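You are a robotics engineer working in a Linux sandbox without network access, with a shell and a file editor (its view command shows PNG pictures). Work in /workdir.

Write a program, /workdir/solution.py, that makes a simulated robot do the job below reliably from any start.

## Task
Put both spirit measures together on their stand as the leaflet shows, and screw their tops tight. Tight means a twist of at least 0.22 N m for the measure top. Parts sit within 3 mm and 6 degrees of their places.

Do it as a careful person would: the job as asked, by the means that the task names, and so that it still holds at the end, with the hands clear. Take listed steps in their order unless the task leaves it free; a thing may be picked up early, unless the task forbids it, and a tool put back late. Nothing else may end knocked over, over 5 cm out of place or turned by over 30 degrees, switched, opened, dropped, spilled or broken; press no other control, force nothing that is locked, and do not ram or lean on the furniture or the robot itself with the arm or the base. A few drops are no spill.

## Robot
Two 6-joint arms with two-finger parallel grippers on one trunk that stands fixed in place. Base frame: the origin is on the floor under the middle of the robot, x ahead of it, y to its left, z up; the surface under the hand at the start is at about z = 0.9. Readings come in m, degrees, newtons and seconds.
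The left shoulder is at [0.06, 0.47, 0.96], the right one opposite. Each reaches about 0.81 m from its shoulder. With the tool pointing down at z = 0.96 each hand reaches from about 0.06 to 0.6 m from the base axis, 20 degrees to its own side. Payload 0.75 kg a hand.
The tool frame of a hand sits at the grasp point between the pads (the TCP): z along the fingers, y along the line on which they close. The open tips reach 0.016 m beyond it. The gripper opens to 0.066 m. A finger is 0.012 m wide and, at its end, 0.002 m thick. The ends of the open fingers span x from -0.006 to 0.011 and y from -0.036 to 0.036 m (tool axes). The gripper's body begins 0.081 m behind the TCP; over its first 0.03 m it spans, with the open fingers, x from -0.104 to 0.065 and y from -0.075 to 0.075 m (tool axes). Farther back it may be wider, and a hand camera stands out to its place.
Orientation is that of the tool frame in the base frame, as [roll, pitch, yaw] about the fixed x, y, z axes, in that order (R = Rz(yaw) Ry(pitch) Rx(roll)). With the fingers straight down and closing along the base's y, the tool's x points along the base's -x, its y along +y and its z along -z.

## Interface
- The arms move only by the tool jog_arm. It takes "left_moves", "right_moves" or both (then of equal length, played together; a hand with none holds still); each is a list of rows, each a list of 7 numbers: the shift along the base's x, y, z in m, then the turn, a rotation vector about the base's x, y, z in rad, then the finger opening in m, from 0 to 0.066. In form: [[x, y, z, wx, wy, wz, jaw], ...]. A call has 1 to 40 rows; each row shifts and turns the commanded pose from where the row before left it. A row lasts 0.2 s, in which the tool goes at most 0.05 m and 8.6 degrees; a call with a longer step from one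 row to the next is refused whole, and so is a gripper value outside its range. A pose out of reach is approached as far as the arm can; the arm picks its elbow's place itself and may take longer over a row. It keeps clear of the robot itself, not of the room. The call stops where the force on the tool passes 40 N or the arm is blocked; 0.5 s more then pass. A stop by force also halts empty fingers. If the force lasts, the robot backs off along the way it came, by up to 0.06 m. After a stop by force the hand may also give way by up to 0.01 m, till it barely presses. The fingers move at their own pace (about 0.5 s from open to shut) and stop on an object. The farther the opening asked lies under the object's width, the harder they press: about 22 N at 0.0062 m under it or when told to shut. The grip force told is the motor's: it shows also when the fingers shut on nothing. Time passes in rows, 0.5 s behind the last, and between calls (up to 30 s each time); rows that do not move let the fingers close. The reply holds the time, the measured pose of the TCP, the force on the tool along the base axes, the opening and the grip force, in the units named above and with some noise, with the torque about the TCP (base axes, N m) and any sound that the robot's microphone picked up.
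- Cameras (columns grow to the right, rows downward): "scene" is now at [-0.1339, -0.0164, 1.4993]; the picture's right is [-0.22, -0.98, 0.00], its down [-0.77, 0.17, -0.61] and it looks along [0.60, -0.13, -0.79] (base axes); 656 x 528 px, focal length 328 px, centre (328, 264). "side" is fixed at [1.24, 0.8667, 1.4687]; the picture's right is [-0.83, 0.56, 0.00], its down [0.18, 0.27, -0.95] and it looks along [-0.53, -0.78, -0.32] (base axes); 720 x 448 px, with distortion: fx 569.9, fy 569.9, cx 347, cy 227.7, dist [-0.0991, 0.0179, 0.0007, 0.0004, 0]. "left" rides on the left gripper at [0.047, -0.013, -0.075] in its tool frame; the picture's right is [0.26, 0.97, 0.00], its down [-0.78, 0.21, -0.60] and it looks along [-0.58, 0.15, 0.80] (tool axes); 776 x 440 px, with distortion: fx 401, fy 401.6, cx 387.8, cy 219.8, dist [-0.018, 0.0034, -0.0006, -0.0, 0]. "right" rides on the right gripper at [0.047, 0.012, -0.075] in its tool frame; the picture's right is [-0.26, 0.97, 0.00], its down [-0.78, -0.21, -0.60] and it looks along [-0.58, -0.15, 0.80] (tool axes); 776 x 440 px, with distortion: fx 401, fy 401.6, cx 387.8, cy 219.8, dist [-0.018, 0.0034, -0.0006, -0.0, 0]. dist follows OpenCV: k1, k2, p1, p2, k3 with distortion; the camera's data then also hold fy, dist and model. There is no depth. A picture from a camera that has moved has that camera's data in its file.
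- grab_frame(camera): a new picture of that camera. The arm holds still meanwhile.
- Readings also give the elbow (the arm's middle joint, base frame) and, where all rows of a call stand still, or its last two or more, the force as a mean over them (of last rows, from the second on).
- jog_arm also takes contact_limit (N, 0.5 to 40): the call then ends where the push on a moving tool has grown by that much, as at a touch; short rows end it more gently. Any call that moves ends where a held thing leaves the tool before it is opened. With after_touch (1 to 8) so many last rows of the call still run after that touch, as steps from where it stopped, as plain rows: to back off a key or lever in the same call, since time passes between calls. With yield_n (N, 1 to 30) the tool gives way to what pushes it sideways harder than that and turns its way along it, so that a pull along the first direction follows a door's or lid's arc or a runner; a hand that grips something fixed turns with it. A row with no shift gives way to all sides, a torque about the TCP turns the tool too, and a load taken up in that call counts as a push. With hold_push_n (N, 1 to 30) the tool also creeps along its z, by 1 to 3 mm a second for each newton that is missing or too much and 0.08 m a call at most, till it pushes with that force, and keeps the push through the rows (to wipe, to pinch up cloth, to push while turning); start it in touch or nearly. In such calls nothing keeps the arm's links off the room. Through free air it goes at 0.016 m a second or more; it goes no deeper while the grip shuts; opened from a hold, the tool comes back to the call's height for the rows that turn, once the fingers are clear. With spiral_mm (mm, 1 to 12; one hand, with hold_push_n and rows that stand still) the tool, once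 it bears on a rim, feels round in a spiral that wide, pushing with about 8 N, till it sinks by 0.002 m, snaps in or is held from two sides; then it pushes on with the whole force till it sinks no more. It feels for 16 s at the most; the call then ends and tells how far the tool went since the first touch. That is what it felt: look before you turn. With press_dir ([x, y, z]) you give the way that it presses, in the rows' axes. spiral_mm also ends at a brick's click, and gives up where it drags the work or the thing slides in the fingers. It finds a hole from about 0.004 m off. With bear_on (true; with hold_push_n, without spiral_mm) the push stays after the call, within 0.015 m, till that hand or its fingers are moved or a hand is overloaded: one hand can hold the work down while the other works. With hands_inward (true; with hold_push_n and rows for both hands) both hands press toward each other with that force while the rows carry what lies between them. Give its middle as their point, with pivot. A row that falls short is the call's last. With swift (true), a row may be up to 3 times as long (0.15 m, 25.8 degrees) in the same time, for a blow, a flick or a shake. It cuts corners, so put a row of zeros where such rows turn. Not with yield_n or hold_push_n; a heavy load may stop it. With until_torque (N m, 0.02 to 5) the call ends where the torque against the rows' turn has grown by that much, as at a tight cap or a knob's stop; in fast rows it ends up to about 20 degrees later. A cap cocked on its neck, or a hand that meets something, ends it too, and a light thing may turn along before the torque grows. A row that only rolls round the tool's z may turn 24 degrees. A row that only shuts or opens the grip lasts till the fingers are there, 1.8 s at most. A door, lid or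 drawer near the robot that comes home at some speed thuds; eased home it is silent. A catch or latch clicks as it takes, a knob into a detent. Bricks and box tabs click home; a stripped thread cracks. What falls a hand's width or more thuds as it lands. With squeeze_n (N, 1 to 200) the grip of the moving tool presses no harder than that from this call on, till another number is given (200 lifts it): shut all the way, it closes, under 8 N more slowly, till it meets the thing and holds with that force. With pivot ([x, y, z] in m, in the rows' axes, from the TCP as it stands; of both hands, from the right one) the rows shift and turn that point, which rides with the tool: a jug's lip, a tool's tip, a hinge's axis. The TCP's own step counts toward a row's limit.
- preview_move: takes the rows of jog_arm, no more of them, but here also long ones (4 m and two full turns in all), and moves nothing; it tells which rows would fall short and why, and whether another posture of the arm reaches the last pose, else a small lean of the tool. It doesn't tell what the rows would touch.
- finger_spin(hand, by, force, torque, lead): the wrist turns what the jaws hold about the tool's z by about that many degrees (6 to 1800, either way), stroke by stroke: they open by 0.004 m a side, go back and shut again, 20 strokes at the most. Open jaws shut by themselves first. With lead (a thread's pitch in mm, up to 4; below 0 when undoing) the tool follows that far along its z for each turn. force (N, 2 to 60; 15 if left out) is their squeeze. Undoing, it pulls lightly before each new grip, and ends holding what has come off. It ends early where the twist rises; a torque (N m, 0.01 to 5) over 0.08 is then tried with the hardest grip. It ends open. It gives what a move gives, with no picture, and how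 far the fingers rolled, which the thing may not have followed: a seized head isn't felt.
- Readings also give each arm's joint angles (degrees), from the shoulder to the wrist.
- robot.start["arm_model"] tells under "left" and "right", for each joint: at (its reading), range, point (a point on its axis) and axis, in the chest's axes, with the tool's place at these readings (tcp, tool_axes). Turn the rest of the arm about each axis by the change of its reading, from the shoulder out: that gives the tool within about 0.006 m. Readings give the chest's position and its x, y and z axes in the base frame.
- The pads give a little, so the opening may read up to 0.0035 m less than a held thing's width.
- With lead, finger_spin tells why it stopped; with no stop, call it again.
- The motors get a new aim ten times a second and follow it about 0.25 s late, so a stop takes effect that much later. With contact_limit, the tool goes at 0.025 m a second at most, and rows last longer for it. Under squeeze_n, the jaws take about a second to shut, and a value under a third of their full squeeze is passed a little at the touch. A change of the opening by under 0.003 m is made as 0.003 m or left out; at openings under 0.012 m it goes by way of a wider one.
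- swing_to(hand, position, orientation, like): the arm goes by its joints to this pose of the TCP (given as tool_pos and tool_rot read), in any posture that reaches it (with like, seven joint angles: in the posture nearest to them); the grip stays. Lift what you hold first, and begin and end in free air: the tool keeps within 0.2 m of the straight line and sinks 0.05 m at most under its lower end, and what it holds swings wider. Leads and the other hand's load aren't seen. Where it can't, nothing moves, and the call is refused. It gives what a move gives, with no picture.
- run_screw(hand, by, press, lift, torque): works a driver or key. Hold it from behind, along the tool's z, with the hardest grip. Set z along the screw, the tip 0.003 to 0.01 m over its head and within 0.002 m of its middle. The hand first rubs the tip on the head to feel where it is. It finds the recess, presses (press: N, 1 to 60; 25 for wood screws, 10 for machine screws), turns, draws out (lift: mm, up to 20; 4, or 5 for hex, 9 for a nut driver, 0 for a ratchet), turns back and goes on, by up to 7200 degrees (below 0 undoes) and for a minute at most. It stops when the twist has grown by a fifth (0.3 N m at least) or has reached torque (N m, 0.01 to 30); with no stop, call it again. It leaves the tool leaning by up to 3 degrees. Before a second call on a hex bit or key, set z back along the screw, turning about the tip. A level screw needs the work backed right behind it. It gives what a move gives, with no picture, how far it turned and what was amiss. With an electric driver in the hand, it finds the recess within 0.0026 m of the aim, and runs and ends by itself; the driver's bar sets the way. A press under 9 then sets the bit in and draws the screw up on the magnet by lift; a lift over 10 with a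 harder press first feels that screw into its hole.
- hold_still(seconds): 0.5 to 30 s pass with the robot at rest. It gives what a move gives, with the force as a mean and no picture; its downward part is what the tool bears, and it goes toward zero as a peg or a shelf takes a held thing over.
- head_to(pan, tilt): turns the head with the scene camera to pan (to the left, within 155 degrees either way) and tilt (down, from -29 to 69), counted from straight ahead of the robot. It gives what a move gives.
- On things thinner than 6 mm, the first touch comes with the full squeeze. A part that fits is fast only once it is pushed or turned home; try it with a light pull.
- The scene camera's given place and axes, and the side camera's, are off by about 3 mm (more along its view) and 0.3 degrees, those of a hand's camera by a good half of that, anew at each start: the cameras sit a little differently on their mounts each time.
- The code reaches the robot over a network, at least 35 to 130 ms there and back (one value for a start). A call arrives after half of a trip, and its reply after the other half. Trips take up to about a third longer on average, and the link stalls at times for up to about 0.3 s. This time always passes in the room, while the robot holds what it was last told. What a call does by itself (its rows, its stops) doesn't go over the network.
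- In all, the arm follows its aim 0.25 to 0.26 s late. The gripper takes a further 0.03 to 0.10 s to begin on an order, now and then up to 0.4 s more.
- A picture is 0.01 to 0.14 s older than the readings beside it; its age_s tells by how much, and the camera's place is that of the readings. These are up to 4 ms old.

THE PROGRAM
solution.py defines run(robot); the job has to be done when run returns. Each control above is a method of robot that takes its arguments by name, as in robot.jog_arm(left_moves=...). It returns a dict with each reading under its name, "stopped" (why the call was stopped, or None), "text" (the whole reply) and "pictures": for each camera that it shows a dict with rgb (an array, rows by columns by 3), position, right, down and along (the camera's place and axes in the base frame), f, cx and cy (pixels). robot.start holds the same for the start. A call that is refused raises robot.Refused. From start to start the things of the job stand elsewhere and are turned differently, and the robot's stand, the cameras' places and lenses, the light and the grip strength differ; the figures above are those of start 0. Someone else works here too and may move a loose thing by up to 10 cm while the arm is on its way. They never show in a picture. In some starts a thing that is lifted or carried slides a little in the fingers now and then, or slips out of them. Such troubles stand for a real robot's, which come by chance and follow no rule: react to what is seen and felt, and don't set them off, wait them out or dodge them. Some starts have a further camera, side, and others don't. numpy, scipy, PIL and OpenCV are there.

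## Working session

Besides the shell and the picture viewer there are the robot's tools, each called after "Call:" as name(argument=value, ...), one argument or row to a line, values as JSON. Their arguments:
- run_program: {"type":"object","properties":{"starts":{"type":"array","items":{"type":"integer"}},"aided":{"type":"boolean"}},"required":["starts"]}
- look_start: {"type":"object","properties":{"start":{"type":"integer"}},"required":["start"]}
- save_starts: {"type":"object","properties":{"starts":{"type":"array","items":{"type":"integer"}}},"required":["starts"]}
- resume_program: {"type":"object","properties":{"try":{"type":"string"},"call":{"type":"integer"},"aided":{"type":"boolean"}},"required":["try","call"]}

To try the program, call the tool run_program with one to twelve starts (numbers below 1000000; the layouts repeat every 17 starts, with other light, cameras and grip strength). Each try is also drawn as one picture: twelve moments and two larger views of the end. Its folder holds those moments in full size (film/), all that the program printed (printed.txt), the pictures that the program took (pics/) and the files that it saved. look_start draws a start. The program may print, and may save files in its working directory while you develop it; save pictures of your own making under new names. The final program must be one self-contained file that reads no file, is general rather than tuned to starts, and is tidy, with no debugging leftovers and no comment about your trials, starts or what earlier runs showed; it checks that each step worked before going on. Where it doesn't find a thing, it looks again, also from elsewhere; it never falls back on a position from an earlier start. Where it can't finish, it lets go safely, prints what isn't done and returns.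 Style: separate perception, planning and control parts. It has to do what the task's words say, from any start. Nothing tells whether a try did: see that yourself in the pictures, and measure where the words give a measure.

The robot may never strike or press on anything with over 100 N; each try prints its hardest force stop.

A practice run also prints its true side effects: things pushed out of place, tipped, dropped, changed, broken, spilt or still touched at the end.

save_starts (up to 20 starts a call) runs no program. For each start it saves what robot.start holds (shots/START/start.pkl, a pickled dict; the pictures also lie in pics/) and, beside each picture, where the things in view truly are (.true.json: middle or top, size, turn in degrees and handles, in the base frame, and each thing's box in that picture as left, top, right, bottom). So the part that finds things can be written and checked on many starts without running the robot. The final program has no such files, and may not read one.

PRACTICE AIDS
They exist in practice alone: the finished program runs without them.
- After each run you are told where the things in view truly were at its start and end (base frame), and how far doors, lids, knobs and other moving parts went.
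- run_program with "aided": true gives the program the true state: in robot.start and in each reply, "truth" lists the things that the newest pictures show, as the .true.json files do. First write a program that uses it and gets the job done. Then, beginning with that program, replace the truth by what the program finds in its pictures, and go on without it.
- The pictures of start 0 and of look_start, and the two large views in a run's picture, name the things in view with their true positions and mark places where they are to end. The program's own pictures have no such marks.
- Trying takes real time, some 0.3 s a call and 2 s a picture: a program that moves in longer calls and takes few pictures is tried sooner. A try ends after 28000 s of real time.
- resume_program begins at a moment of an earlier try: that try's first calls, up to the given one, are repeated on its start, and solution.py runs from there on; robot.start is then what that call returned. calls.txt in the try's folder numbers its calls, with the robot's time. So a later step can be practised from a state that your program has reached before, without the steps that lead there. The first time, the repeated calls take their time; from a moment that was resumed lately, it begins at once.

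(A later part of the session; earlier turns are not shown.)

```bash
cd /workdir; cat src/g_job.py
```

```text
SQUEEZE = 18                    # newtons
TIGHT = 0.32                    # newton metres, with some room over what the task asks
THREAD_PITCH = 1.0              # millimetres
STROKE = 140 * DEG              # the wrist's roll to either side while it turns a top
ATTEMPTS = 10


class Job:
    """The steps of the work, each with its checks."""

    def __init__(self, robot):
        self.robot = robot
        self.rig = Rig(robot.start)
        self.bench = Bench(self.rig)
        self.planner = Planner(self.bench)
        self.arms = {hand: Arm(robot, self.rig, hand) for hand in HANDS}
        self.main = None
        self.last_seen = {}     # where to begin the search for a kind of part that is missing

    def work(self):
        self.survey()
        far_rod = self.planner.far_rod(self.main)
        if self.planner.mounters(BAR, far_rod):     # the other hand may not reach that rod later on
            self.mount(BAR, far_rod)
        self.bring_stand()
        for kind, rod in LEAFLET:
            self.mount(kind, rod)

    def persist(self, done, step, what):
        """Takes a step again and again until the work is done, drawing back after each setback."""
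        for _ in range(ATTEMPTS):
            if done():
                return
            try:
                step()
            except Setback:
                self.draw_back()
        if not done():
            raise Stuck(what)

    # ---- getting about

    def travel(self, hand, goal, opening=None, rest=1):
        """Takes a hand to a pose, with the other one out of its way."""
        arm = self.arms[hand]
        for other in self.arms.values():
            if other is not arm:
                self.park(other)
        self.glide(arm, goal, opening, rest)
        return arm

    def glide(self, arm, goal, opening, rest):
        width = arm.gap if arm.load else max(arm.gap, opening or 0)
        arm.opening = opening or arm.opening
        arm.follow(self.planner.route(arm.hand, arm.tool, goal, width, arm.load), rest)

    def park(self, arm):
        if not arm.parked:
            self.glide(arm, parking(arm.hand), None, 0)
            arm.parked = True

    def draw_back(self):
        """Lifts the working hand straight out of whatever it is in, and notes if it has lost its load."""
        for arm in self.arms.values():
            if not arm.parked:
                arm.set_fingers(arm.opening if arm.load else max(arm.opening, 0.03))
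                if arm.load and not self.grips(arm, arm.load[0]):
                    self.lose_load(arm)
                course, distance, height, yaw, tilt = stance_of(arm.hand, arm.tool)
                high = drawn_in(arm.hand, np.array([course, distance, max(height, 1.09), yaw, tilt]))
                with suppress(Setback):
                    arm.move(tool_of(arm.hand, high), 0.012)

    # ---- looking

    def look_over_scene(self):
        for arm in self.arms.values():
            self.park(arm)
        for pan, tilt in ((0, 48), (20, 42), (-20, 54)):
            self.robot.head_to(pan=pan, tilt=tilt)
            if self.bench.find_stand(View(self.robot.grab_frame(camera="scene")["pictures"]["scene"])):
                return
        raise Stuck("the stand is not to be seen")

    def survey(self):
        """Finds the stand and the parts, and learns from the same pictures how the arms truly stand."""
        bench = self.bench
        self.look_over_scene()
        views = {hand: [self.travel(hand, tool, rest=2).look() for tool in self.planner.first_looks(hand)]
                 for hand in HANDS}
        of_stand = [view for hand in HANDS for view in views[hand][:2]]
        for _ in range(2):
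            self.rig.sightings = []
            for view in of_stand:
                bench.learn_fingers(view)
                bench.learn_arm(view)
            if not bench.face_stand(of_stand):
                break
        views, depth = sum(views.values(), []), bench.stand.place[0]
        bench.discover(views, (depth - 0.2, -0.78), (depth + 0.2, 0.78))
        bench.discover(views, (depth - 0.2, -0.78), (depth + 0.2, 0.78))
        self.main = self.planner.main_hand()
        for kind in PARTS:
            if bench.missing(kind):
                views += self.search(kind)
        bench.chart(views)

    def search(self, kind):
        """Looks the table over, from where a part was last seen outwards, until it is found."""
        bench, views = self.bench, []
        near = self.last_seen.get(kind, bench.stand.place)
        depth = np.mean([thing.place[0] for thing in bench.loose + [bench.stand]])
        low, high = (max(depth - 0.22, 0.15), -0.78), (depth + 0.26, 0.78)
        points = np.stack(np.meshgrid(*(np.arange(a, b, 0.03) for a, b in zip(low, high)), [TABLE]), -1).reshape(-1, 3)
        points = points[np.argsort(length(points[:, :2] - near[:2]))]
        points = points[length(points[:, :2] - bench.stand.place[:2]) > 0.05]
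        while len(points) and bench.missing(kind):
            hands = sorted(HANDS, key=lambda hand: length(points[0] - SHOULDER[hand]))
            hand, tool = next(((hand, tool) for hand in hands for tool in self.planner.lookouts(hand, points[0])),
                              (None, None))
            points = points[length(points - points[0]) > 0.045]
            if hand:
                views.append(self.travel(hand, tool, FULL_OPENING).look())
                bench.discover(views[-1:], low, high)
                points = points[~bench.covers(views[-1], points)]
        if bench.missing(kind):
            raise Stuck(f"a {kind.name} is not to be found")
        return views

    def views_of_stand(self, hand, rod=None):
        """Pictures of the stand from one side after another, each of which has renewed its place."""
        for again in (False, True):
            middle = apply(self.bench.stand.frame, (rod.offset / 2 if rod else 0, 0, 0.065))
            seen = False
            for tool in self.planner.lookouts(hand, middle):
                view = self.travel(hand, tool, FULL_OPENING, 2).look()
                if self.bench.track_stand(view):
                    seen = True
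                    yield view
            if seen or again:
                return
            self.look_over_scene()

    def look_at_stand(self, hand):
        if next(self.views_of_stand(hand), None) is None:
            raise Setback("the stand is not where it was")

    # ---- handling parts

    @staticmethod
    def grips(arm, kind):
        return kind.width * kind.squash - 5 * MM < arm.gap < kind.girth * kind.squash + 2.5 * MM

    def lose_load(self, arm):
        self.last_seen[arm.load[0]] = arm.part[:3, 3]
        arm.load, arm.opening = (), max(arm.gap, 0.03)

    def look_at_load(self, arm):
        """Sees how the part now sits in the fingers; returns the picture, with the part as a blocker."""
        kind, view = arm.load[0], arm.look()
        held = self.bench.sight_held(view, *arm.load) if self.grips(arm, kind) else None
        if held is None:
            self.lose_load(arm)
            raise Setback("the part is gone from the fingers")
        arm.load = kind, held
        return view.behind(kind.envelope, inverse(self.rig.camera_on_hand(arm.hand)) @ held)

    def pick_up(self, pick):
        thing, kind = pick.thing, pick.thing.kind
        arm = self.travel(pick.hand, pick.hover, FULL_OPENING, 2)
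        self.last_seen[kind] = thing.place
        if not self.bench.confirm(arm.look(), thing):
            raise Setback("the part is not where it was")
        tool = pick.frame @ pick.grasp
        self.travel(pick.hand, raised(tool, kind.height + LEAD_IN), opening_for(kind))
        arm.move(raised(tool, 6 * MM), 0.01, 2)
        arm.move(tool, 0.003, 2)
        arm.settle(tool, PAD, 1.2 * MM)
        arm.set_fingers(0.0, squeeze_n=SQUEEZE)
        if kind is RING:
            arm.jog([np.zeros(6)] * 5)      # it takes a while to give
        if not self.grips(arm, kind):
            arm.set_fingers(opening_for(kind))
            raise Setback("the fingers have missed the part")
        held = inverse(arm.tool) @ pick.frame
        arm.load = kind, shifted(held, (0, -apply(held, (0, 0, kind.grip[0] * MM))[1], 0))
        self.bench.loose.remove(thing)
        arm.move(raised(arm.tool, 0.035), 0.012)
        self.look_at_load(arm)
        return arm

    def let_go(self, arm, rise):
        arm.set_fingers(max(arm.load[0].width if arm.load else 0, arm.gap) + 0.012)
        arm.load = ()
        arm.move(raised(arm.tool, rise), 0.015, 0)

    def set_down(self, arm, spots):
        """Stands the held part on the first of some spots that the hand can get to."""
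        kind = arm.load[0]
        frames = (self.planner.setting_down(arm.hand, *arm.load, spot) for spot in spots)
        frame = next((frame for frame in frames if frame is not None), None)
        if frame is None:
            raise Stuck(f"there is no room to set a {kind.name} down")
        self.travel(arm.hand, raised(frame, 0.03) @ inverse(arm.load[1]))
        self.look_at_load(arm)
        arm.move(raised(frame, 0.005) @ inverse(arm.load[1]), 0.01, 2)
        arm.move(raised(arm.tool, TABLE - 0.5 * MM - arm.part[2, 3]), 0.003, 2)
        place = place_of(arm.part)
        self.bench.loose.append(Thing(kind, place, UPRIGHT))
        self.let_go(arm, kind.height + LEAD_IN)

    def put_aside(self, arm):
        thing = Thing(arm.load[0], place_of(arm.part), UPRIGHT)
        self.set_down(arm, self.planner.spots(thing, arm.hand, ()))

    def ferry(self, things, hand, useful, avoid=()):
        """Moves one of some things to a spot where it is of use; tells whether there was such a move."""
        for thing in things:
            move = self.planner.ferry(thing, hand, useful, avoid)
            if move:
                pick, spot = move
                self.set_down(self.pick_up(pick), [spot] + self.planner.spots(thing, hand, avoid))
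                return True
        return False

    def make_room(self, thing):
        """Moves a neighbour away from a thing that is hemmed in; tells whether there was such a move."""
        near = [other for other in self.bench.loose if other is not thing and other.distance(thing.place) < 0.13]
        return self.ferry(sorted(near, key=lambda other: other.distance(thing.place)), self.main,
                          lambda other: other.distance(thing.place) > 0.13 and next(self.planner.picks(other), None))

    def loaded_arm(self):
        return next((arm for arm in self.arms.values() if arm.load), None)

    # ---- the stand

    def bring_stand(self):
        """Slides the stand to where the main hand can stand upright over both rods."""
        planner, bench = self.planner, self.bench
        goal = planner.stand_goal(self.main)

        def aside(thing):
            return thing not in planner.in_the_way(goal) and next(planner.picks(thing), None)

        def step():
            lost = [kind for kind in PARTS if bench.missing(kind)]
            if self.loaded_arm():
                self.put_aside(self.loaded_arm())
            elif lost:
                self.search(lost[0])
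            elif not self.ferry(planner.in_the_way(goal), self.main, aside, [planner.sweep(goal, 0.01)]):
                self.drag(goal)

        for _ in range(2):
            with suppress(Stuck):
                return self.persist(lambda: planner.within_reach(self.main, bench.stand.place), step, "")
        raise Stuck("the stand cannot be brought within reach")

    def drag(self, goal):
        pull = None if goal is None else self.planner.drag(goal)
        if pull is None:
            raise Stuck("there is no way to take hold of the stand")
        hand, rod, way_in, shift = pull
        before = self.bench.stand.place.copy()
        self.look_at_stand(hand)
        if length(self.bench.stand.place - before) > 0.006:
            return
        arm = self.travel(hand, way_in[0], 0.03)
        arm.follow([step for a, b in zip(way_in, way_in[1:]) for step in between(a, b, 0.012)[1:]], 2)
        arm.set_fingers(0.0, squeeze_n=200)
        start = arm.tool
        try:
            if not self.grips(arm, STAND):
                raise Setback("the fingers have missed the stand")
            arm.move(shifted(start, shift), 0.008, 2)
        finally:
            gone = (arm.tool - start)[:3, 3] * (1, 1, 0)
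            self.bench.dragged(rod, gone)
            arm.accept(arm.reply)
            arm.set_fingers(0.03)
        arm.follow([shifted(step, gone) for step in way_in[::-1]])
        self.look_at_stand(hand)

    # ---- putting together

    def mount(self, kind, rod):
        self.persist(lambda: kind in self.bench.stacks[rod], lambda: self.advance(kind, rod),
                     f"the {kind.name} does not go onto the {rod.name} rod")

    def advance(self, kind, rod):
        """Does the next thing that brings a part of this kind nearer to its seat."""
        planner, bench = self.planner, self.bench
        if self.loaded_arm():
            return self.put_on(self.loaded_arm(), rod)
        if bench.missing(kind):
            self.search(kind)
        picks = [pick for pick in (planner.direct(thing, rod) for thing in bench.of_kind(kind)) if pick]
        if picks:
            pick = min(picks, key=lambda pick: pick.cost)
            if not any(s.hand == pick.hand and s.thing is bench.stand for s in self.rig.sightings):
                self.look_at_stand(pick.hand)
            return self.put_on(self.pick_up(pick), rod)
        hands = sorted(planner.mounters(kind, rod), key=lambda hand: hand != self.main)
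        things = sorted(bench.of_kind(kind), key=lambda thing: thing.distance(bench.stand.place))
        if not (any(self.ferry(things, hand, lambda thing: planner.direct(thing, rod)) for hand in hands)
                or any(self.make_room(thing) for thing in things)):
            raise Stuck(f"no {kind.name} can be brought to the {rod.name} rod")

    def put_on(self, arm, rod):
        planner, kind = self.planner, arm.load[0]
        plan = planner.mounting(arm.hand, *arm.load, rod)
        if plan:
            self.travel(arm.hand, plan.hover, rest=2)
            in_place = self.bench.stand_in_place(self.look_at_load(arm))
            plan = planner.mounting(arm.hand, *arm.load, rod) if in_place else None
        if plan is None:
            self.put_aside(arm)
            return self.look_at_stand(arm.hand)

        def tool_at(height):
            return planner.over_rod(rod, height, plan.spin) @ inverse(arm.load[1])

        clear = tool_at(rod.summit(kind) + LEAD_IN)
        self.travel(arm.hand, clear)
        for rim in rod.rims(kind):
            over = tool_at(rim + (6 if kind is RING else 4) * MM)
            arm.move(over, 0.008, 2)
            arm.settle(over, arm.load[1][:3, 3], 0.7 * MM)
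            if kind is not RING:
                self.pass_rim(arm, rim)
        if kind is TOP:
            self.screw_on(arm, rod)
        elif kind is RING:
            self.drop_ring(arm, tool_at(rod.seats[RING]))
        else:
            self.lower(arm, plan.release)
        self.let_go(arm, clear[2, 3] - arm.tool[2, 3])
        self.inspect(arm.hand, kind, rod)

    @staticmethod
    def height_of(arm):
        return arm.part[2, 3] - TABLE

    def sink_to(self, arm, height, pace):
        arm.move(raised(arm.tool, height - self.height_of(arm)), pace, 2)

    def pass_rim(self, arm, rim):
        """Lowers the part over an edge; if it catches, the hand feels for the bore."""
        self.sink_to(arm, rim - 9 * MM, 0.003)
        if self.height_of(arm) > rim - 3 * MM:
            arm.press(4, spiral_mm=3)
        if self.height_of(arm) > rim - 3 * MM:
            raise Setback("the part has not found the rod")

    def lower(self, arm, height):
        self.sink_to(arm, height - 0.5 * MM, 0.008)
        if self.height_of(arm) > height + 3 * MM:
            self.sink_to(arm, height - 3 * MM, 0.003)
        if self.height_of(arm) > height + 4 * MM:
            raise Setback("the part sticks on its way down")

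    @staticmethod
    def drop_ring(arm, seated):
        """Lets the ring spring back round over the valve body, then pushes it down with the fingertips."""
        middle = arm.load[1][:3, 3]
        arm.set_fingers(RING.width + 0.008)
        arm.move(raised(seated, 0.026), 0.008)
        arm.set_fingers(BODY.width + 3.5 * MM)
        arm.move(raised(seated, 0.02), 0.004, 2)
        arm.settle(raised(seated, 0.02), middle, 0.7 * MM)
        arm.move(raised(arm.tool, seated[2, 3] + 7 * MM - arm.tool[2, 3]), 0.004, 2)

    def screw_on(self, arm, rod):
        """Turns the top stroke by stroke, until the full twist hardly moves it any more."""
        for _ in range(10):
            rolled, tight = arm.spin(max(STROKE - arm.joints[5], 30 * DEG), TIGHT, THREAD_PITCH)
            if tight and rolled < 25 * DEG:
                return
            arm.load = ()
            if tight:       # the twist may have shifted the stand
                arm.move(raised(arm.tool, 0.04), 0.012)
                self.look_at_stand(arm.hand)
            seat = apply(self.bench.stand.frame, rod.at(rod.seats[TOP] + MM))
            tool = pose(seat, turn(2, bearing(arm.hand, seat) + (20 * DEG if tight else STROKE))) @ grasp_of(TOP, 0.0)
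            if tight:
                self.travel(arm.hand, raised(tool, 0.04))
                arm.move(raised(tool, 6 * MM), 0.01, 2)
            else:
                arm.follow(swivel(arm.hand, arm.tool, tool), 2)
            arm.move(tool, 0.003, 2)
            arm.settle(tool, PAD * (0, 0, 1), MM)
        raise Setback("the top does not come tight")

    def inspect(self, hand, kind, rod):
        """Looks whether a part has come to sit in its place."""
        for view in self.views_of_stand(hand, rod):
            merit, frame = self.bench.sight_mounted(view, kind, rod)
            if merit > 0.6 and abs(frame[2, 3]) < 2.5 * MM:
                self.bench.stacks[rod].append(kind)
                return
        self.last_seen[kind] = self.bench.stand.place
        raise Setback("the part is not on its seat")

    def finish(self):
        """Sets down what is still held and takes the hands away."""
        for _ in range(3):
            try:
                if self.loaded_arm():
                    self.put_aside(self.loaded_arm())
                for arm in self.arms.values():
                    self.park(arm)
                return
            except (Setback, Stuck):
                self.draw_back()


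def run(robot):
    job = Job(robot)
    try:
        job.work()
    except (Setback, Stuck, robot.Refused) as reason:
        print("Cannot finish:", reason)
    job.finish()
    undone = [f"{kind.name} on the {rod.name} rod" for kind, rod in LEAFLET if kind not in job.bench.stacks[rod]]
    print("Not done: " + ", ".join(undone) if undone else "Both measures are put together and their tops are tight.")
```

```bash
cd /workdir; cat src/e_plan.py
```

```text
# ======================================================================================
# Planning
# ======================================================================================

REACH = 0.585                   # from shoulder to wrist, with the elbow still a little bent
SKIM = 0.998                    # height of the TCP at which the fingers clear the loose parts
CRUISE = 1.11                   # the same for the stand
JOINT_LIMITS = np.array([(-100, 100), (-85, 78), (0, 160), (-120, 120), (12, 120), (-165, 165)]) * DEG
TILTS = np.array([0, 10, 20, 30, 35]) * DEG
YAWS = np.array([0, 15, -15, 30, -30, 45, -45, 60, -60, 75, -75, 90, -90, 110, -110]) * DEG
TWISTS = np.array([0, 18, -18, 36, -36]) * DEG     # of the fingers against a bar's wings
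LEAD_IN = 12 * MM               # by how much a part clears a rod before it is lowered onto it


def reachable(hand, tools, reach=REACH):
    joints = inverse_kinematics(SHOULDER[hand], tools)
    stretch = length(tools[..., :3, 3] - WRIST_TO_TCP * tools[..., :3, 2] - SHOULDER[hand])
    return (stretch <= reach) & ((joints > JOINT_LIMITS[:, 0]) & (joints < JOINT_LIMITS[:, 1])).all(-1)


def bearing(hand, point):
    return np.arctan2(point[1] - SHOULDER[hand][1], point[0] - SHOULDER[hand][0])


def stance_of(hand, tool):
    """A pose as bearing, distance and height from the shoulder, yaw against the bearing, and tilt."""
    x, y, z = tool[:3, 3]
    yaw, course = np.arctan2(-tool[0, 1], tool[1, 1]), bearing(hand, (x, y))
    tilt = np.arctan2(tool[0, 2] * np.cos(yaw) + tool[1, 2] * np.sin(yaw), -tool[2, 2])
    return np.array([course, length(tool[:2, 3] - SHOULDER[hand][:2]), z, wrap(yaw - course), tilt])


def tool_of(hand, stance):
    course, distance, z, yaw, tilt = stance
    x, y = SHOULDER[hand][:2] + distance * np.array([np.cos(course), np.sin(course)])
    return pose((x, y, z), pointing(course + yaw, tilt))


def drawn_in(hand, stance):
    """The stance, brought towards the shoulder as far as is needed to reach it."""
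    _, distance, z, yaw, tilt = stance
    rise = z + WRIST_TO_TCP * np.cos(tilt) - SHOULDER[hand][2]
    lean = WRIST_TO_TCP * np.sin(tilt)
    farthest = lean * np.cos(yaw) + np.sqrt((REACH + 0.005) ** 2 - rise ** 2 - (lean * np.sin(yaw)) ** 2)
    return np.r_[stance[0], min(distance, farthest), stance[2:]]


def arch(hand, start, goal, height):
    """Poses that lead up from the start, across at a height and down to the goal."""
    first, last = stance_of(hand, start), stance_of(hand, goal)
    high = [drawn_in(hand, np.r_[end[:2], max(end[2], height), end[3:]]) for end in (first, last)]
    poses = []
    for a, b in zip([first] + high, high + [last]):
        scale = np.array([0.025 / max(a[1], b[1]), 0.025, 0.02, 7 * DEG, 5 * DEG])
        count = int(np.ceil(length((b - a) / scale) - 0.1))
        poses += [tool_of(hand, drawn_in(hand, a + (b - a) * min((k + 1) / count, 1)))
                  for k in range(count and count + 1)]
    return poses[:-1] + [goal]


def between(start, end, step=0.02):
    """Poses along the straight line from one pose to another, both included."""
    change = difference(start, end)
    count = int(max(length(change[:3]) / step, length(change[3:]) / (5 * DEG))) + 1
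    return [nudged(start, change * k / count) for k in range(count + 1)]


def swivel(hand, start, goal):
    """Poses between two that lie close together, with the wrist rolling the way that its joint allows."""
    first, last = stance_of(hand, start), stance_of(hand, goal)
    return [tool_of(hand, stance) for stance in np.linspace(first, last, int(abs(last - first)[3] / (8 * DEG)) + 2)[1:]]


def parking(hand):
    return tool_of(hand, (0, 0.2, 1.15, 0, 0))


def vantage(point, yaw, tilt, height, angle=22 * DEG):
    """The pose, at a given height, from which the camera sees a point at an angle off the fingers' line."""
    rotation = pointing(yaw, tilt)
    lens = rotation @ LENS
    ahead = (height + lens[2] - point[2]) * np.tan(tilt + angle)
    return pose((*(point[:2] - lens[:2] - ahead * np.array([np.cos(yaw), np.sin(yaw)])), height), rotation)


def grasp_of(kind, tilt, twist=0.0):
    """The tool's pose in the frame of a part that it grips."""
    rotation = pointing(twist, tilt)
    pad = PAD * (kind is not TOP, 1, 1)     # a top has to sit on the axis about which the wrist rolls
    height = kind.grip[0] * MM + (kind is not RING) * 3 * MM * np.sin(tilt)
    return pose(np.array([0, 0, height]) - rotation @ pad, rotation)


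def tilts_for(kind):
    return TILTS[:1] if kind is TOP else TILTS


def opening_for(kind):
    return min(kind.width + 0.022, FULL_OPENING)


def clearance(hand, tools, solids, points, load=()):
    """The least distance from the points to solids that ride with the tool, the forearm and a load."""
    least = 0.05
    for tool in tools:
        near = points[length(points - tool[:3, 3]) < 0.33]
        joints = inverse_kinematics(SHOULDER[hand], tool)
        wrist = tool[:3, 3] - WRIST_TO_TCP * tool[:3, 2]
        forearm = (turn(2, joints[0]) @ turn(1, joints[1] + joints[2]))[:, 2]
        beside = near - wrist - np.clip((near - wrist) @ forearm, -FOREARM, 0)[:, None] * forearm
        local = apply(inverse(tool), near)
        gaps = [solid.distance(local) for solid in solids] + [length(beside) - FOREARM_RADIUS]
        if load:
            kind, held = load
            gaps += [solid.distance(apply(inverse(held), local)) for solid in kind.shape]
        lowest = min(apply(tool, box.corners)[:, 2].min() for box in GRIPPER_BODY)
        least = min(least, lowest - TABLE, *(gap.min(initial=least) for gap in gaps))
    return least


@dataclass
class Pick:
    hand: str
    thing: Thing
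    grasp: np.ndarray           # the tool's pose in the thing's frame
    spin: float                 # turn of that frame about its axis, for round things
    hover: np.ndarray = None    # the tool's pose for a last look at the thing
    cost: float = 0.0

    @property
    def frame(self):
        return self.thing.frame @ pose(rotation=turn(2, self.spin))


@dataclass
class Mounting:
    spin: float                 # turn of the part against the stand
    release: float              # height of the part at which it is let go
    hover: np.ndarray           # the tool's pose for a last look at part and stand
    cost: float


class Planner:
    """Chooses poses and paths that are within reach and touch nothing."""

    def __init__(self, bench):
        self.bench = bench

    def obstacles(self, but=None):
        """Points on all things on the table, leaving out one loose thing or one rod with its parts."""
        bench = self.bench
        if bench.stand is None:
            return np.zeros((0, 3))
        own = [STAND.shape[0].skin(8 * MM)] + [self.stack_skin(rod) for rod in RODS if rod is not but]
        points = [apply(bench.stand.frame, np.vstack(own))]
        points += [apply(thing.frame, thing.kind.skin) for thing in bench.loose if thing is not but]
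        points += [apply(on_table(place), RAILS) for place in bench.holders
                   if not (isinstance(but, Thing) and but.on_rails and but.distance(place) < 0.02)]
        return np.vstack(points)

    def stack_skin(self, rod):
        return np.vstack([skin(rod.shape, 4 * MM)]
                         + [kind.skin + rod.at(rod.seats[kind]) for kind in self.bench.stacks[rod]])

    def route(self, hand, start, goal, opening, load=()):
        """The lowest arch from one pose to another that keeps well clear of everything."""
        solids, points = fingers(opening) + GRIPPER_BODY, self.obstacles()
        needed = min(0.018, clearance(hand, [start, goal], solids, points, load) - 0.002)
        routes = []
        for height in (0, SKIM + 0.015, 1.06, CRUISE, CRUISE + 0.03):
            poses = arch(hand, start, goal, height)
            routes.append((clearance(hand, poses, solids, points, load), poses))
            if routes[-1][0] >= needed:
                return poses
        return max(routes, key=lambda route: route[0])[1]

    def hover(self, hand, point, yaws, tilt, heights, load=(), angle=22 * DEG):
        """The first pose, over the given yaws and heights, from which a point is seen past the stand."""
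        bench = self.bench
        solids, points = fingers(FULL_OPENING) + GRIPPER_BODY, self.obstacles()
        into = inverse(bench.stand.frame)
        for yaw, height in itertools.product(yaws, heights):
            tool = vantage(point, yaw, tilt, height, angle)
            in_sight = length(apply(into, point)[:2]) < 0.06 or not hidden(
                bench.assembly(), apply(into, [point]), apply(into @ tool, LENS))[0]
            if in_sight and reachable(hand, tool) and clearance(hand, [tool], solids, points, load) > 0.012:
                return tool
        return None

    def lookouts(self, hand, point, angle=27 * DEG):
        """Poses from which a point and its surroundings are seen, from several sides."""
        for yaw in bearing(hand, point) + YAWS[[0, 3, 4, 7, 8]]:
            tool = self.hover(hand, np.asarray(point), [yaw], 20 * DEG, [CRUISE], angle=angle)
            if tool is not None:
                yield tool

    def first_looks(self, hand):
        """Poses from which a hand sees the stand (the first two) and its own side of the table."""
        side, stand = np.sign(SHOULDER[hand][1]), self.bench.stand.place
        looks = [(stand[:2] - back * np.array([np.cos(yaw), np.sin(yaw)]), yaw, tilt) for yaw, back, tilt in
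                 ((-50 * DEG * side, 0.13, 15 * DEG), (-5 * DEG * side, 0.12, 10 * DEG))]
        looks += [((stand[0] - back, y * side), 0.0, 15 * DEG)
                  for back, y in ((0.22, 0.17), (0.06, 0.2), (0.06, 0.5), (0.22, 0.5))]
        tools = [pose((*spot, CRUISE), pointing(yaw, tilt)) for spot, yaw, tilt in looks]
        return [tool_of(hand, drawn_in(hand, stance_of(hand, tool))) for tool in tools]

    def picks(self, thing, tilts=TILTS):
        """The ways of picking a thing up, the easiest first."""
        kind, frame = thing.kind, thing.frame
        points, options = self.obstacles(thing), []
        solids = fingers(opening_for(kind)) + GRIPPER_BODY
        for hand, tilt in itertools.product(HANDS, tilts):
            if kind.period:
                turns = itertools.product((0, np.pi), TWISTS)
            elif thing.on_rails:
                along = min(self.bench.holders, key=thing.distance)[2] - heading(frame)
                turns = [(along, 0.0), (along + np.pi, 0.0)]    # the fingers close in between the rails
            else:
                turns = [(bearing(hand, frame[:3, 3]) + offset - heading(frame), 0.0) for offset in YAWS]
            for spin, twist in turns:
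                pick = Pick(hand, thing, grasp_of(kind, tilt, twist), spin)
                tool = pick.frame @ pick.grasp
                tools = np.array(between(tool, raised(tool, kind.height + LEAD_IN), 0.03))
                if reachable(hand, tools).all():
                    pick.cost = strain(hand, tool) + abs(tilt - 12 * DEG)
                    options.append((pick, tools, heading(pick.frame) + twist, tilt))
        for pick, tools, yaw, tilt in sorted(options, key=lambda option: option[0].cost):
            room = clearance(pick.hand, tools, solids, points)
            if room > 0.006:
                middle = apply(frame, (0, 0, kind.height / 2))
                pick.hover = self.hover(pick.hand, middle, (yaw, bearing(pick.hand, middle)), tilt, (SKIM, 1.05, CRUISE))
                if pick.hover is not None:
                    yield pick

    def over_rod(self, rod, height, spin):
        """The frame of a part that is centred on a rod."""
        return self.bench.stand.frame @ pose(rod.at(height), turn(2, spin))

    def mounting(self, hand, kind, held, rod):
        """The easiest way of lowering a held part onto a rod, or None."""
        stand, grasp, best = self.bench.stand.frame, inverse(held), None
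        others, own = self.obstacles(rod), apply(stand, self.stack_skin(rod))
        others = others[others[:, 2] > TABLE + 0.023]
        solids = fingers(kind.width + 0.012) + GRIPPER_BODY
        facing = bearing(hand, apply(stand, rod.at(0))) - heading(stand) - np.arctan2(-grasp[0, 1], grasp[1, 1])
        for spin in (0.0, np.pi) if kind.period else facing + YAWS:
            high = self.over_rod(rod, rod.summit(kind) + LEAD_IN, spin) @ grasp
            cost = strain(hand, high)
            if best and cost > best.cost or not reachable(hand, high):
                continue
            for release in rod.seats[kind] + np.arange(0, 10 if kind is SPRING else 7, 3) * MM:
                low = self.over_rod(rod, release, spin) @ grasp
                if clearance(hand, [low], GRIPPER_BODY, own) > 2 * MM:
                    break
            else:
                continue
            cost += (release - rod.seats[kind]) / 0.02
            tools = np.array(between(low, high, 0.03))
            if best and cost > best.cost or not reachable(hand, tools).all():
                continue
            if clearance(hand, tools, solids, others) > 0.007:
                course, _, height, yaw, tilt = stance_of(hand, high)
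                hover = self.hover(hand, apply(stand, rod.at(0.022)), (course + yaw, course), tilt,
                                   (height, height + 0.03), (kind, held))
                best = best if hover is None else Mounting(spin, release, hover, cost)
        return best

    def mounters(self, kind, rod):
        """The hands that could put a part of this kind on a rod."""
        grasps = [grasp_of(kind, tilt, twist) for tilt in tilts_for(kind) for twist in TWISTS[:5 if kind.period else 1]]
        return [hand for hand in HANDS if any(self.mounting(hand, kind, inverse(grasp), rod) for grasp in grasps)]

    def direct(self, thing, rod):
        """The easiest pick from which a thing can go straight onto its rod, or None."""
        mountings, best, lowest = {}, None, np.inf
        for pick in self.picks(thing, tilts_for(thing.kind)):
            if pick.cost > lowest:
                break
            key = pick.hand, pick.grasp.round(4).tobytes()
            if key not in mountings:
                mountings[key] = self.mounting(pick.hand, thing.kind, inverse(pick.grasp), rod)
            if mountings[key] and pick.cost + mountings[key].cost < lowest:
                best, lowest = pick, pick.cost + mountings[key].cost
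        return best

    def spots(self, thing, hand, avoid):
        """Bare places with room for a thing, well spread; those that are roomy and near a hand first."""
        bench, spots = self.bench, []
        taken = np.vstack([self.obstacles(thing)[:, :2], *avoid])
        room = cKDTree(taken).query(bench.bare)[0] - thing.kind.width / 2
        fits = (room > 0.022) & (cKDTree(bench.unknown).query(bench.bare)[0] > thing.kind.radius + 0.005)
        far = np.maximum(length(bench.bare - SHOULDER[hand][:2]), 0.42)
        cost = 3 * far + length(bench.bare - thing.place[:2]) - 5 * np.minimum(room, 0.05)
        for spot in bench.bare[fits][np.argsort(cost[fits])]:
            if all(length(spot - other) > 0.025 for other in spots):
                spots.append(spot)
        return spots

    def setting_down(self, hand, kind, held, spot, but=None):
        """The frame in which a held part is best set down on a spot, or None."""
        grasp, points = inverse(held), self.obstacles(but)
        solids = fingers(kind.width + 0.014) + GRIPPER_BODY
        for spin in bearing(hand, spot) - np.arctan2(-grasp[0, 1], grasp[1, 1]) + YAWS[:9]:
            frame = on_table((*spot, spin))
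            tools = np.array(between(frame @ grasp, raised(frame @ grasp, 0.06), 0.03))
            if reachable(hand, tools).all() and clearance(hand, tools, solids, points, (kind, held)) > 0.01:
                return frame
        return None

    def ferry(self, thing, hand, useful, avoid=()):
        """A pick, and a spot towards a hand where the thing is of use; None if there are none."""
        picks = {}
        for pick in self.picks(thing):
            picks.setdefault((pick.hand, round(pick.grasp[2, 2], 2)), pick)
        tried = 0
        for spot in self.spots(thing, hand, avoid):
            for pick in picks.values():
                frame = self.setting_down(pick.hand, thing.kind, inverse(pick.grasp), spot, thing)
                if frame is not None:
                    with self.bench.supposing(thing, place_of(frame)):
                        if useful(thing):
                            return pick, spot
                    tried += 1
                    break
            if tried > 25:
                break
        return None

    def far_rod(self, hand):
        return max(RODS, key=lambda rod: length(apply(self.bench.stand.frame, rod.at(0)) - SHOULDER[hand]))

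    def main_hand(self):
        """The hand on whose side most of the parts lie."""
        return HANDS[int(np.mean([thing.place[1] for thing in self.bench.loose] or [0]) < 0)]

    def within_reach(self, hand, place, margin=0.0):
        """Whether a hand could screw the tops onto a stand at this place."""
        tips = apply(on_table(place), [rod.at(rod.tip + LEAD_IN) for rod in RODS])
        tools = pose(tips, turn(2, bearing(hand, place))) @ grasp_of(TOP, 0.0)
        return reachable(hand, tools, REACH - margin).all()

    def sweep(self, goal, margin=0.0):
        """Points that cover the table over which the stand slides to a goal."""
        plan = np.stack(np.meshgrid(np.linspace(-1, 1, 15) * (0.095 + margin),
                                    np.linspace(-1, 1, 7) * (0.035 + margin), [0]), -1).reshape(-1, 3)
        places = np.linspace(self.bench.stand.place, goal, 7)
        return np.vstack([apply(on_table(place), plan)[:, :2] for place in places])

    def in_the_way(self, goal):
        swept = cKDTree(self.sweep(goal))
        return [thing for thing in self.bench.loose
                if swept.query(apply(thing.frame, thing.kind.skin)[:, :2])[0].min() < 0.025]

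    def stand_goal(self, hand):
        """The place within a hand's reach to which the stand is brought with the least ado."""
        bench, options = self.bench, []
        start, unknown = bench.stand.place, cKDTree(bench.unknown)
        other_shoulder = SHOULDER[hand][:2] * (1, -1)
        for spot, swing in itertools.product(bench.bare[::3], np.array([0, 12, -12, 24, -24]) * DEG):
            goal = np.r_[spot, start[2] + swing]
            if self.within_reach(hand, goal, 0.01) and not self.within_reach(hand, goal, 0.05):
                swept = self.sweep(goal)
                strays = (unknown.query(swept)[0] < 0.008).sum()
                strays += sum((length(swept - place[:2]) < 0.055).sum() for place in bench.holders)
                options.append((3 * strays + len(self.in_the_way(goal)) + abs(swing)
                                + 10 * length(spot - start[:2]) + 10 * length(spot - other_shoulder), goal))
        return min(options, key=lambda option: option[0])[1] if options else None

    def drag(self, goal):
        """The next pull that brings the stand towards a goal: hand, rod, grasp pose and shift."""
        stand, options = self.bench.stand.frame, []
        for rod, hand, tilt, offset in itertools.product(RODS, HANDS, TILTS[-2:], YAWS[:11]):
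            here = apply(stand, rod.at(0))
            shift = apply(on_table(goal), rod.at(0)) - here
            shift *= min(1, 0.1 / length(shift))
            tool = pose(here, turn(2, bearing(hand, here + shift / 2) + offset)) @ grasp_of(STAND, tilt)
            back = shifted(tool, -0.05 * np.r_[tool[:2, 2] / length(tool[:2, 2]), 0])
            ends = np.array([tool, raised(back, 0.05), shifted(tool, shift)])
            if reachable(hand, ends).all():
                cost = strain(hand, tool) + 0.2 * len(self.bench.stacks[rod]) - 25 * length(apply(on_table(goal), rod.at(0)) - here)
                options.append((cost, hand, rod, tool, back, shift))
        solids = fingers(0.03) + GRIPPER_BODY
        loose = np.vstack([apply(thing.frame, thing.kind.skin) for thing in self.bench.loose])
        for _, hand, rod, tool, back, shift in sorted(options, key=lambda option: option[0]):
            way_in = [raised(back, 0.05), back] + between(back, tool)
            way_out = [shifted(step, shift) for step in way_in]
            if (clearance(hand, way_in, solids, self.obstacles(rod)) > 0.008
                    and clearance(hand, between(tool, way_out[-1]) + way_out, solids, loose) > 0.006):
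                return hand, rod, way_in, shift
        return None


def strain(hand, tool):
    """A cost for poses with the wrist twisted or the arm stretched."""
    stretch = length(tool[:3, 3] - WRIST_TO_TCP * tool[:3, 2] - SHOULDER[hand])
    return 0.5 * abs(stance_of(hand, tool)[3]) + max(stretch - 0.55, 0) / 0.04
```

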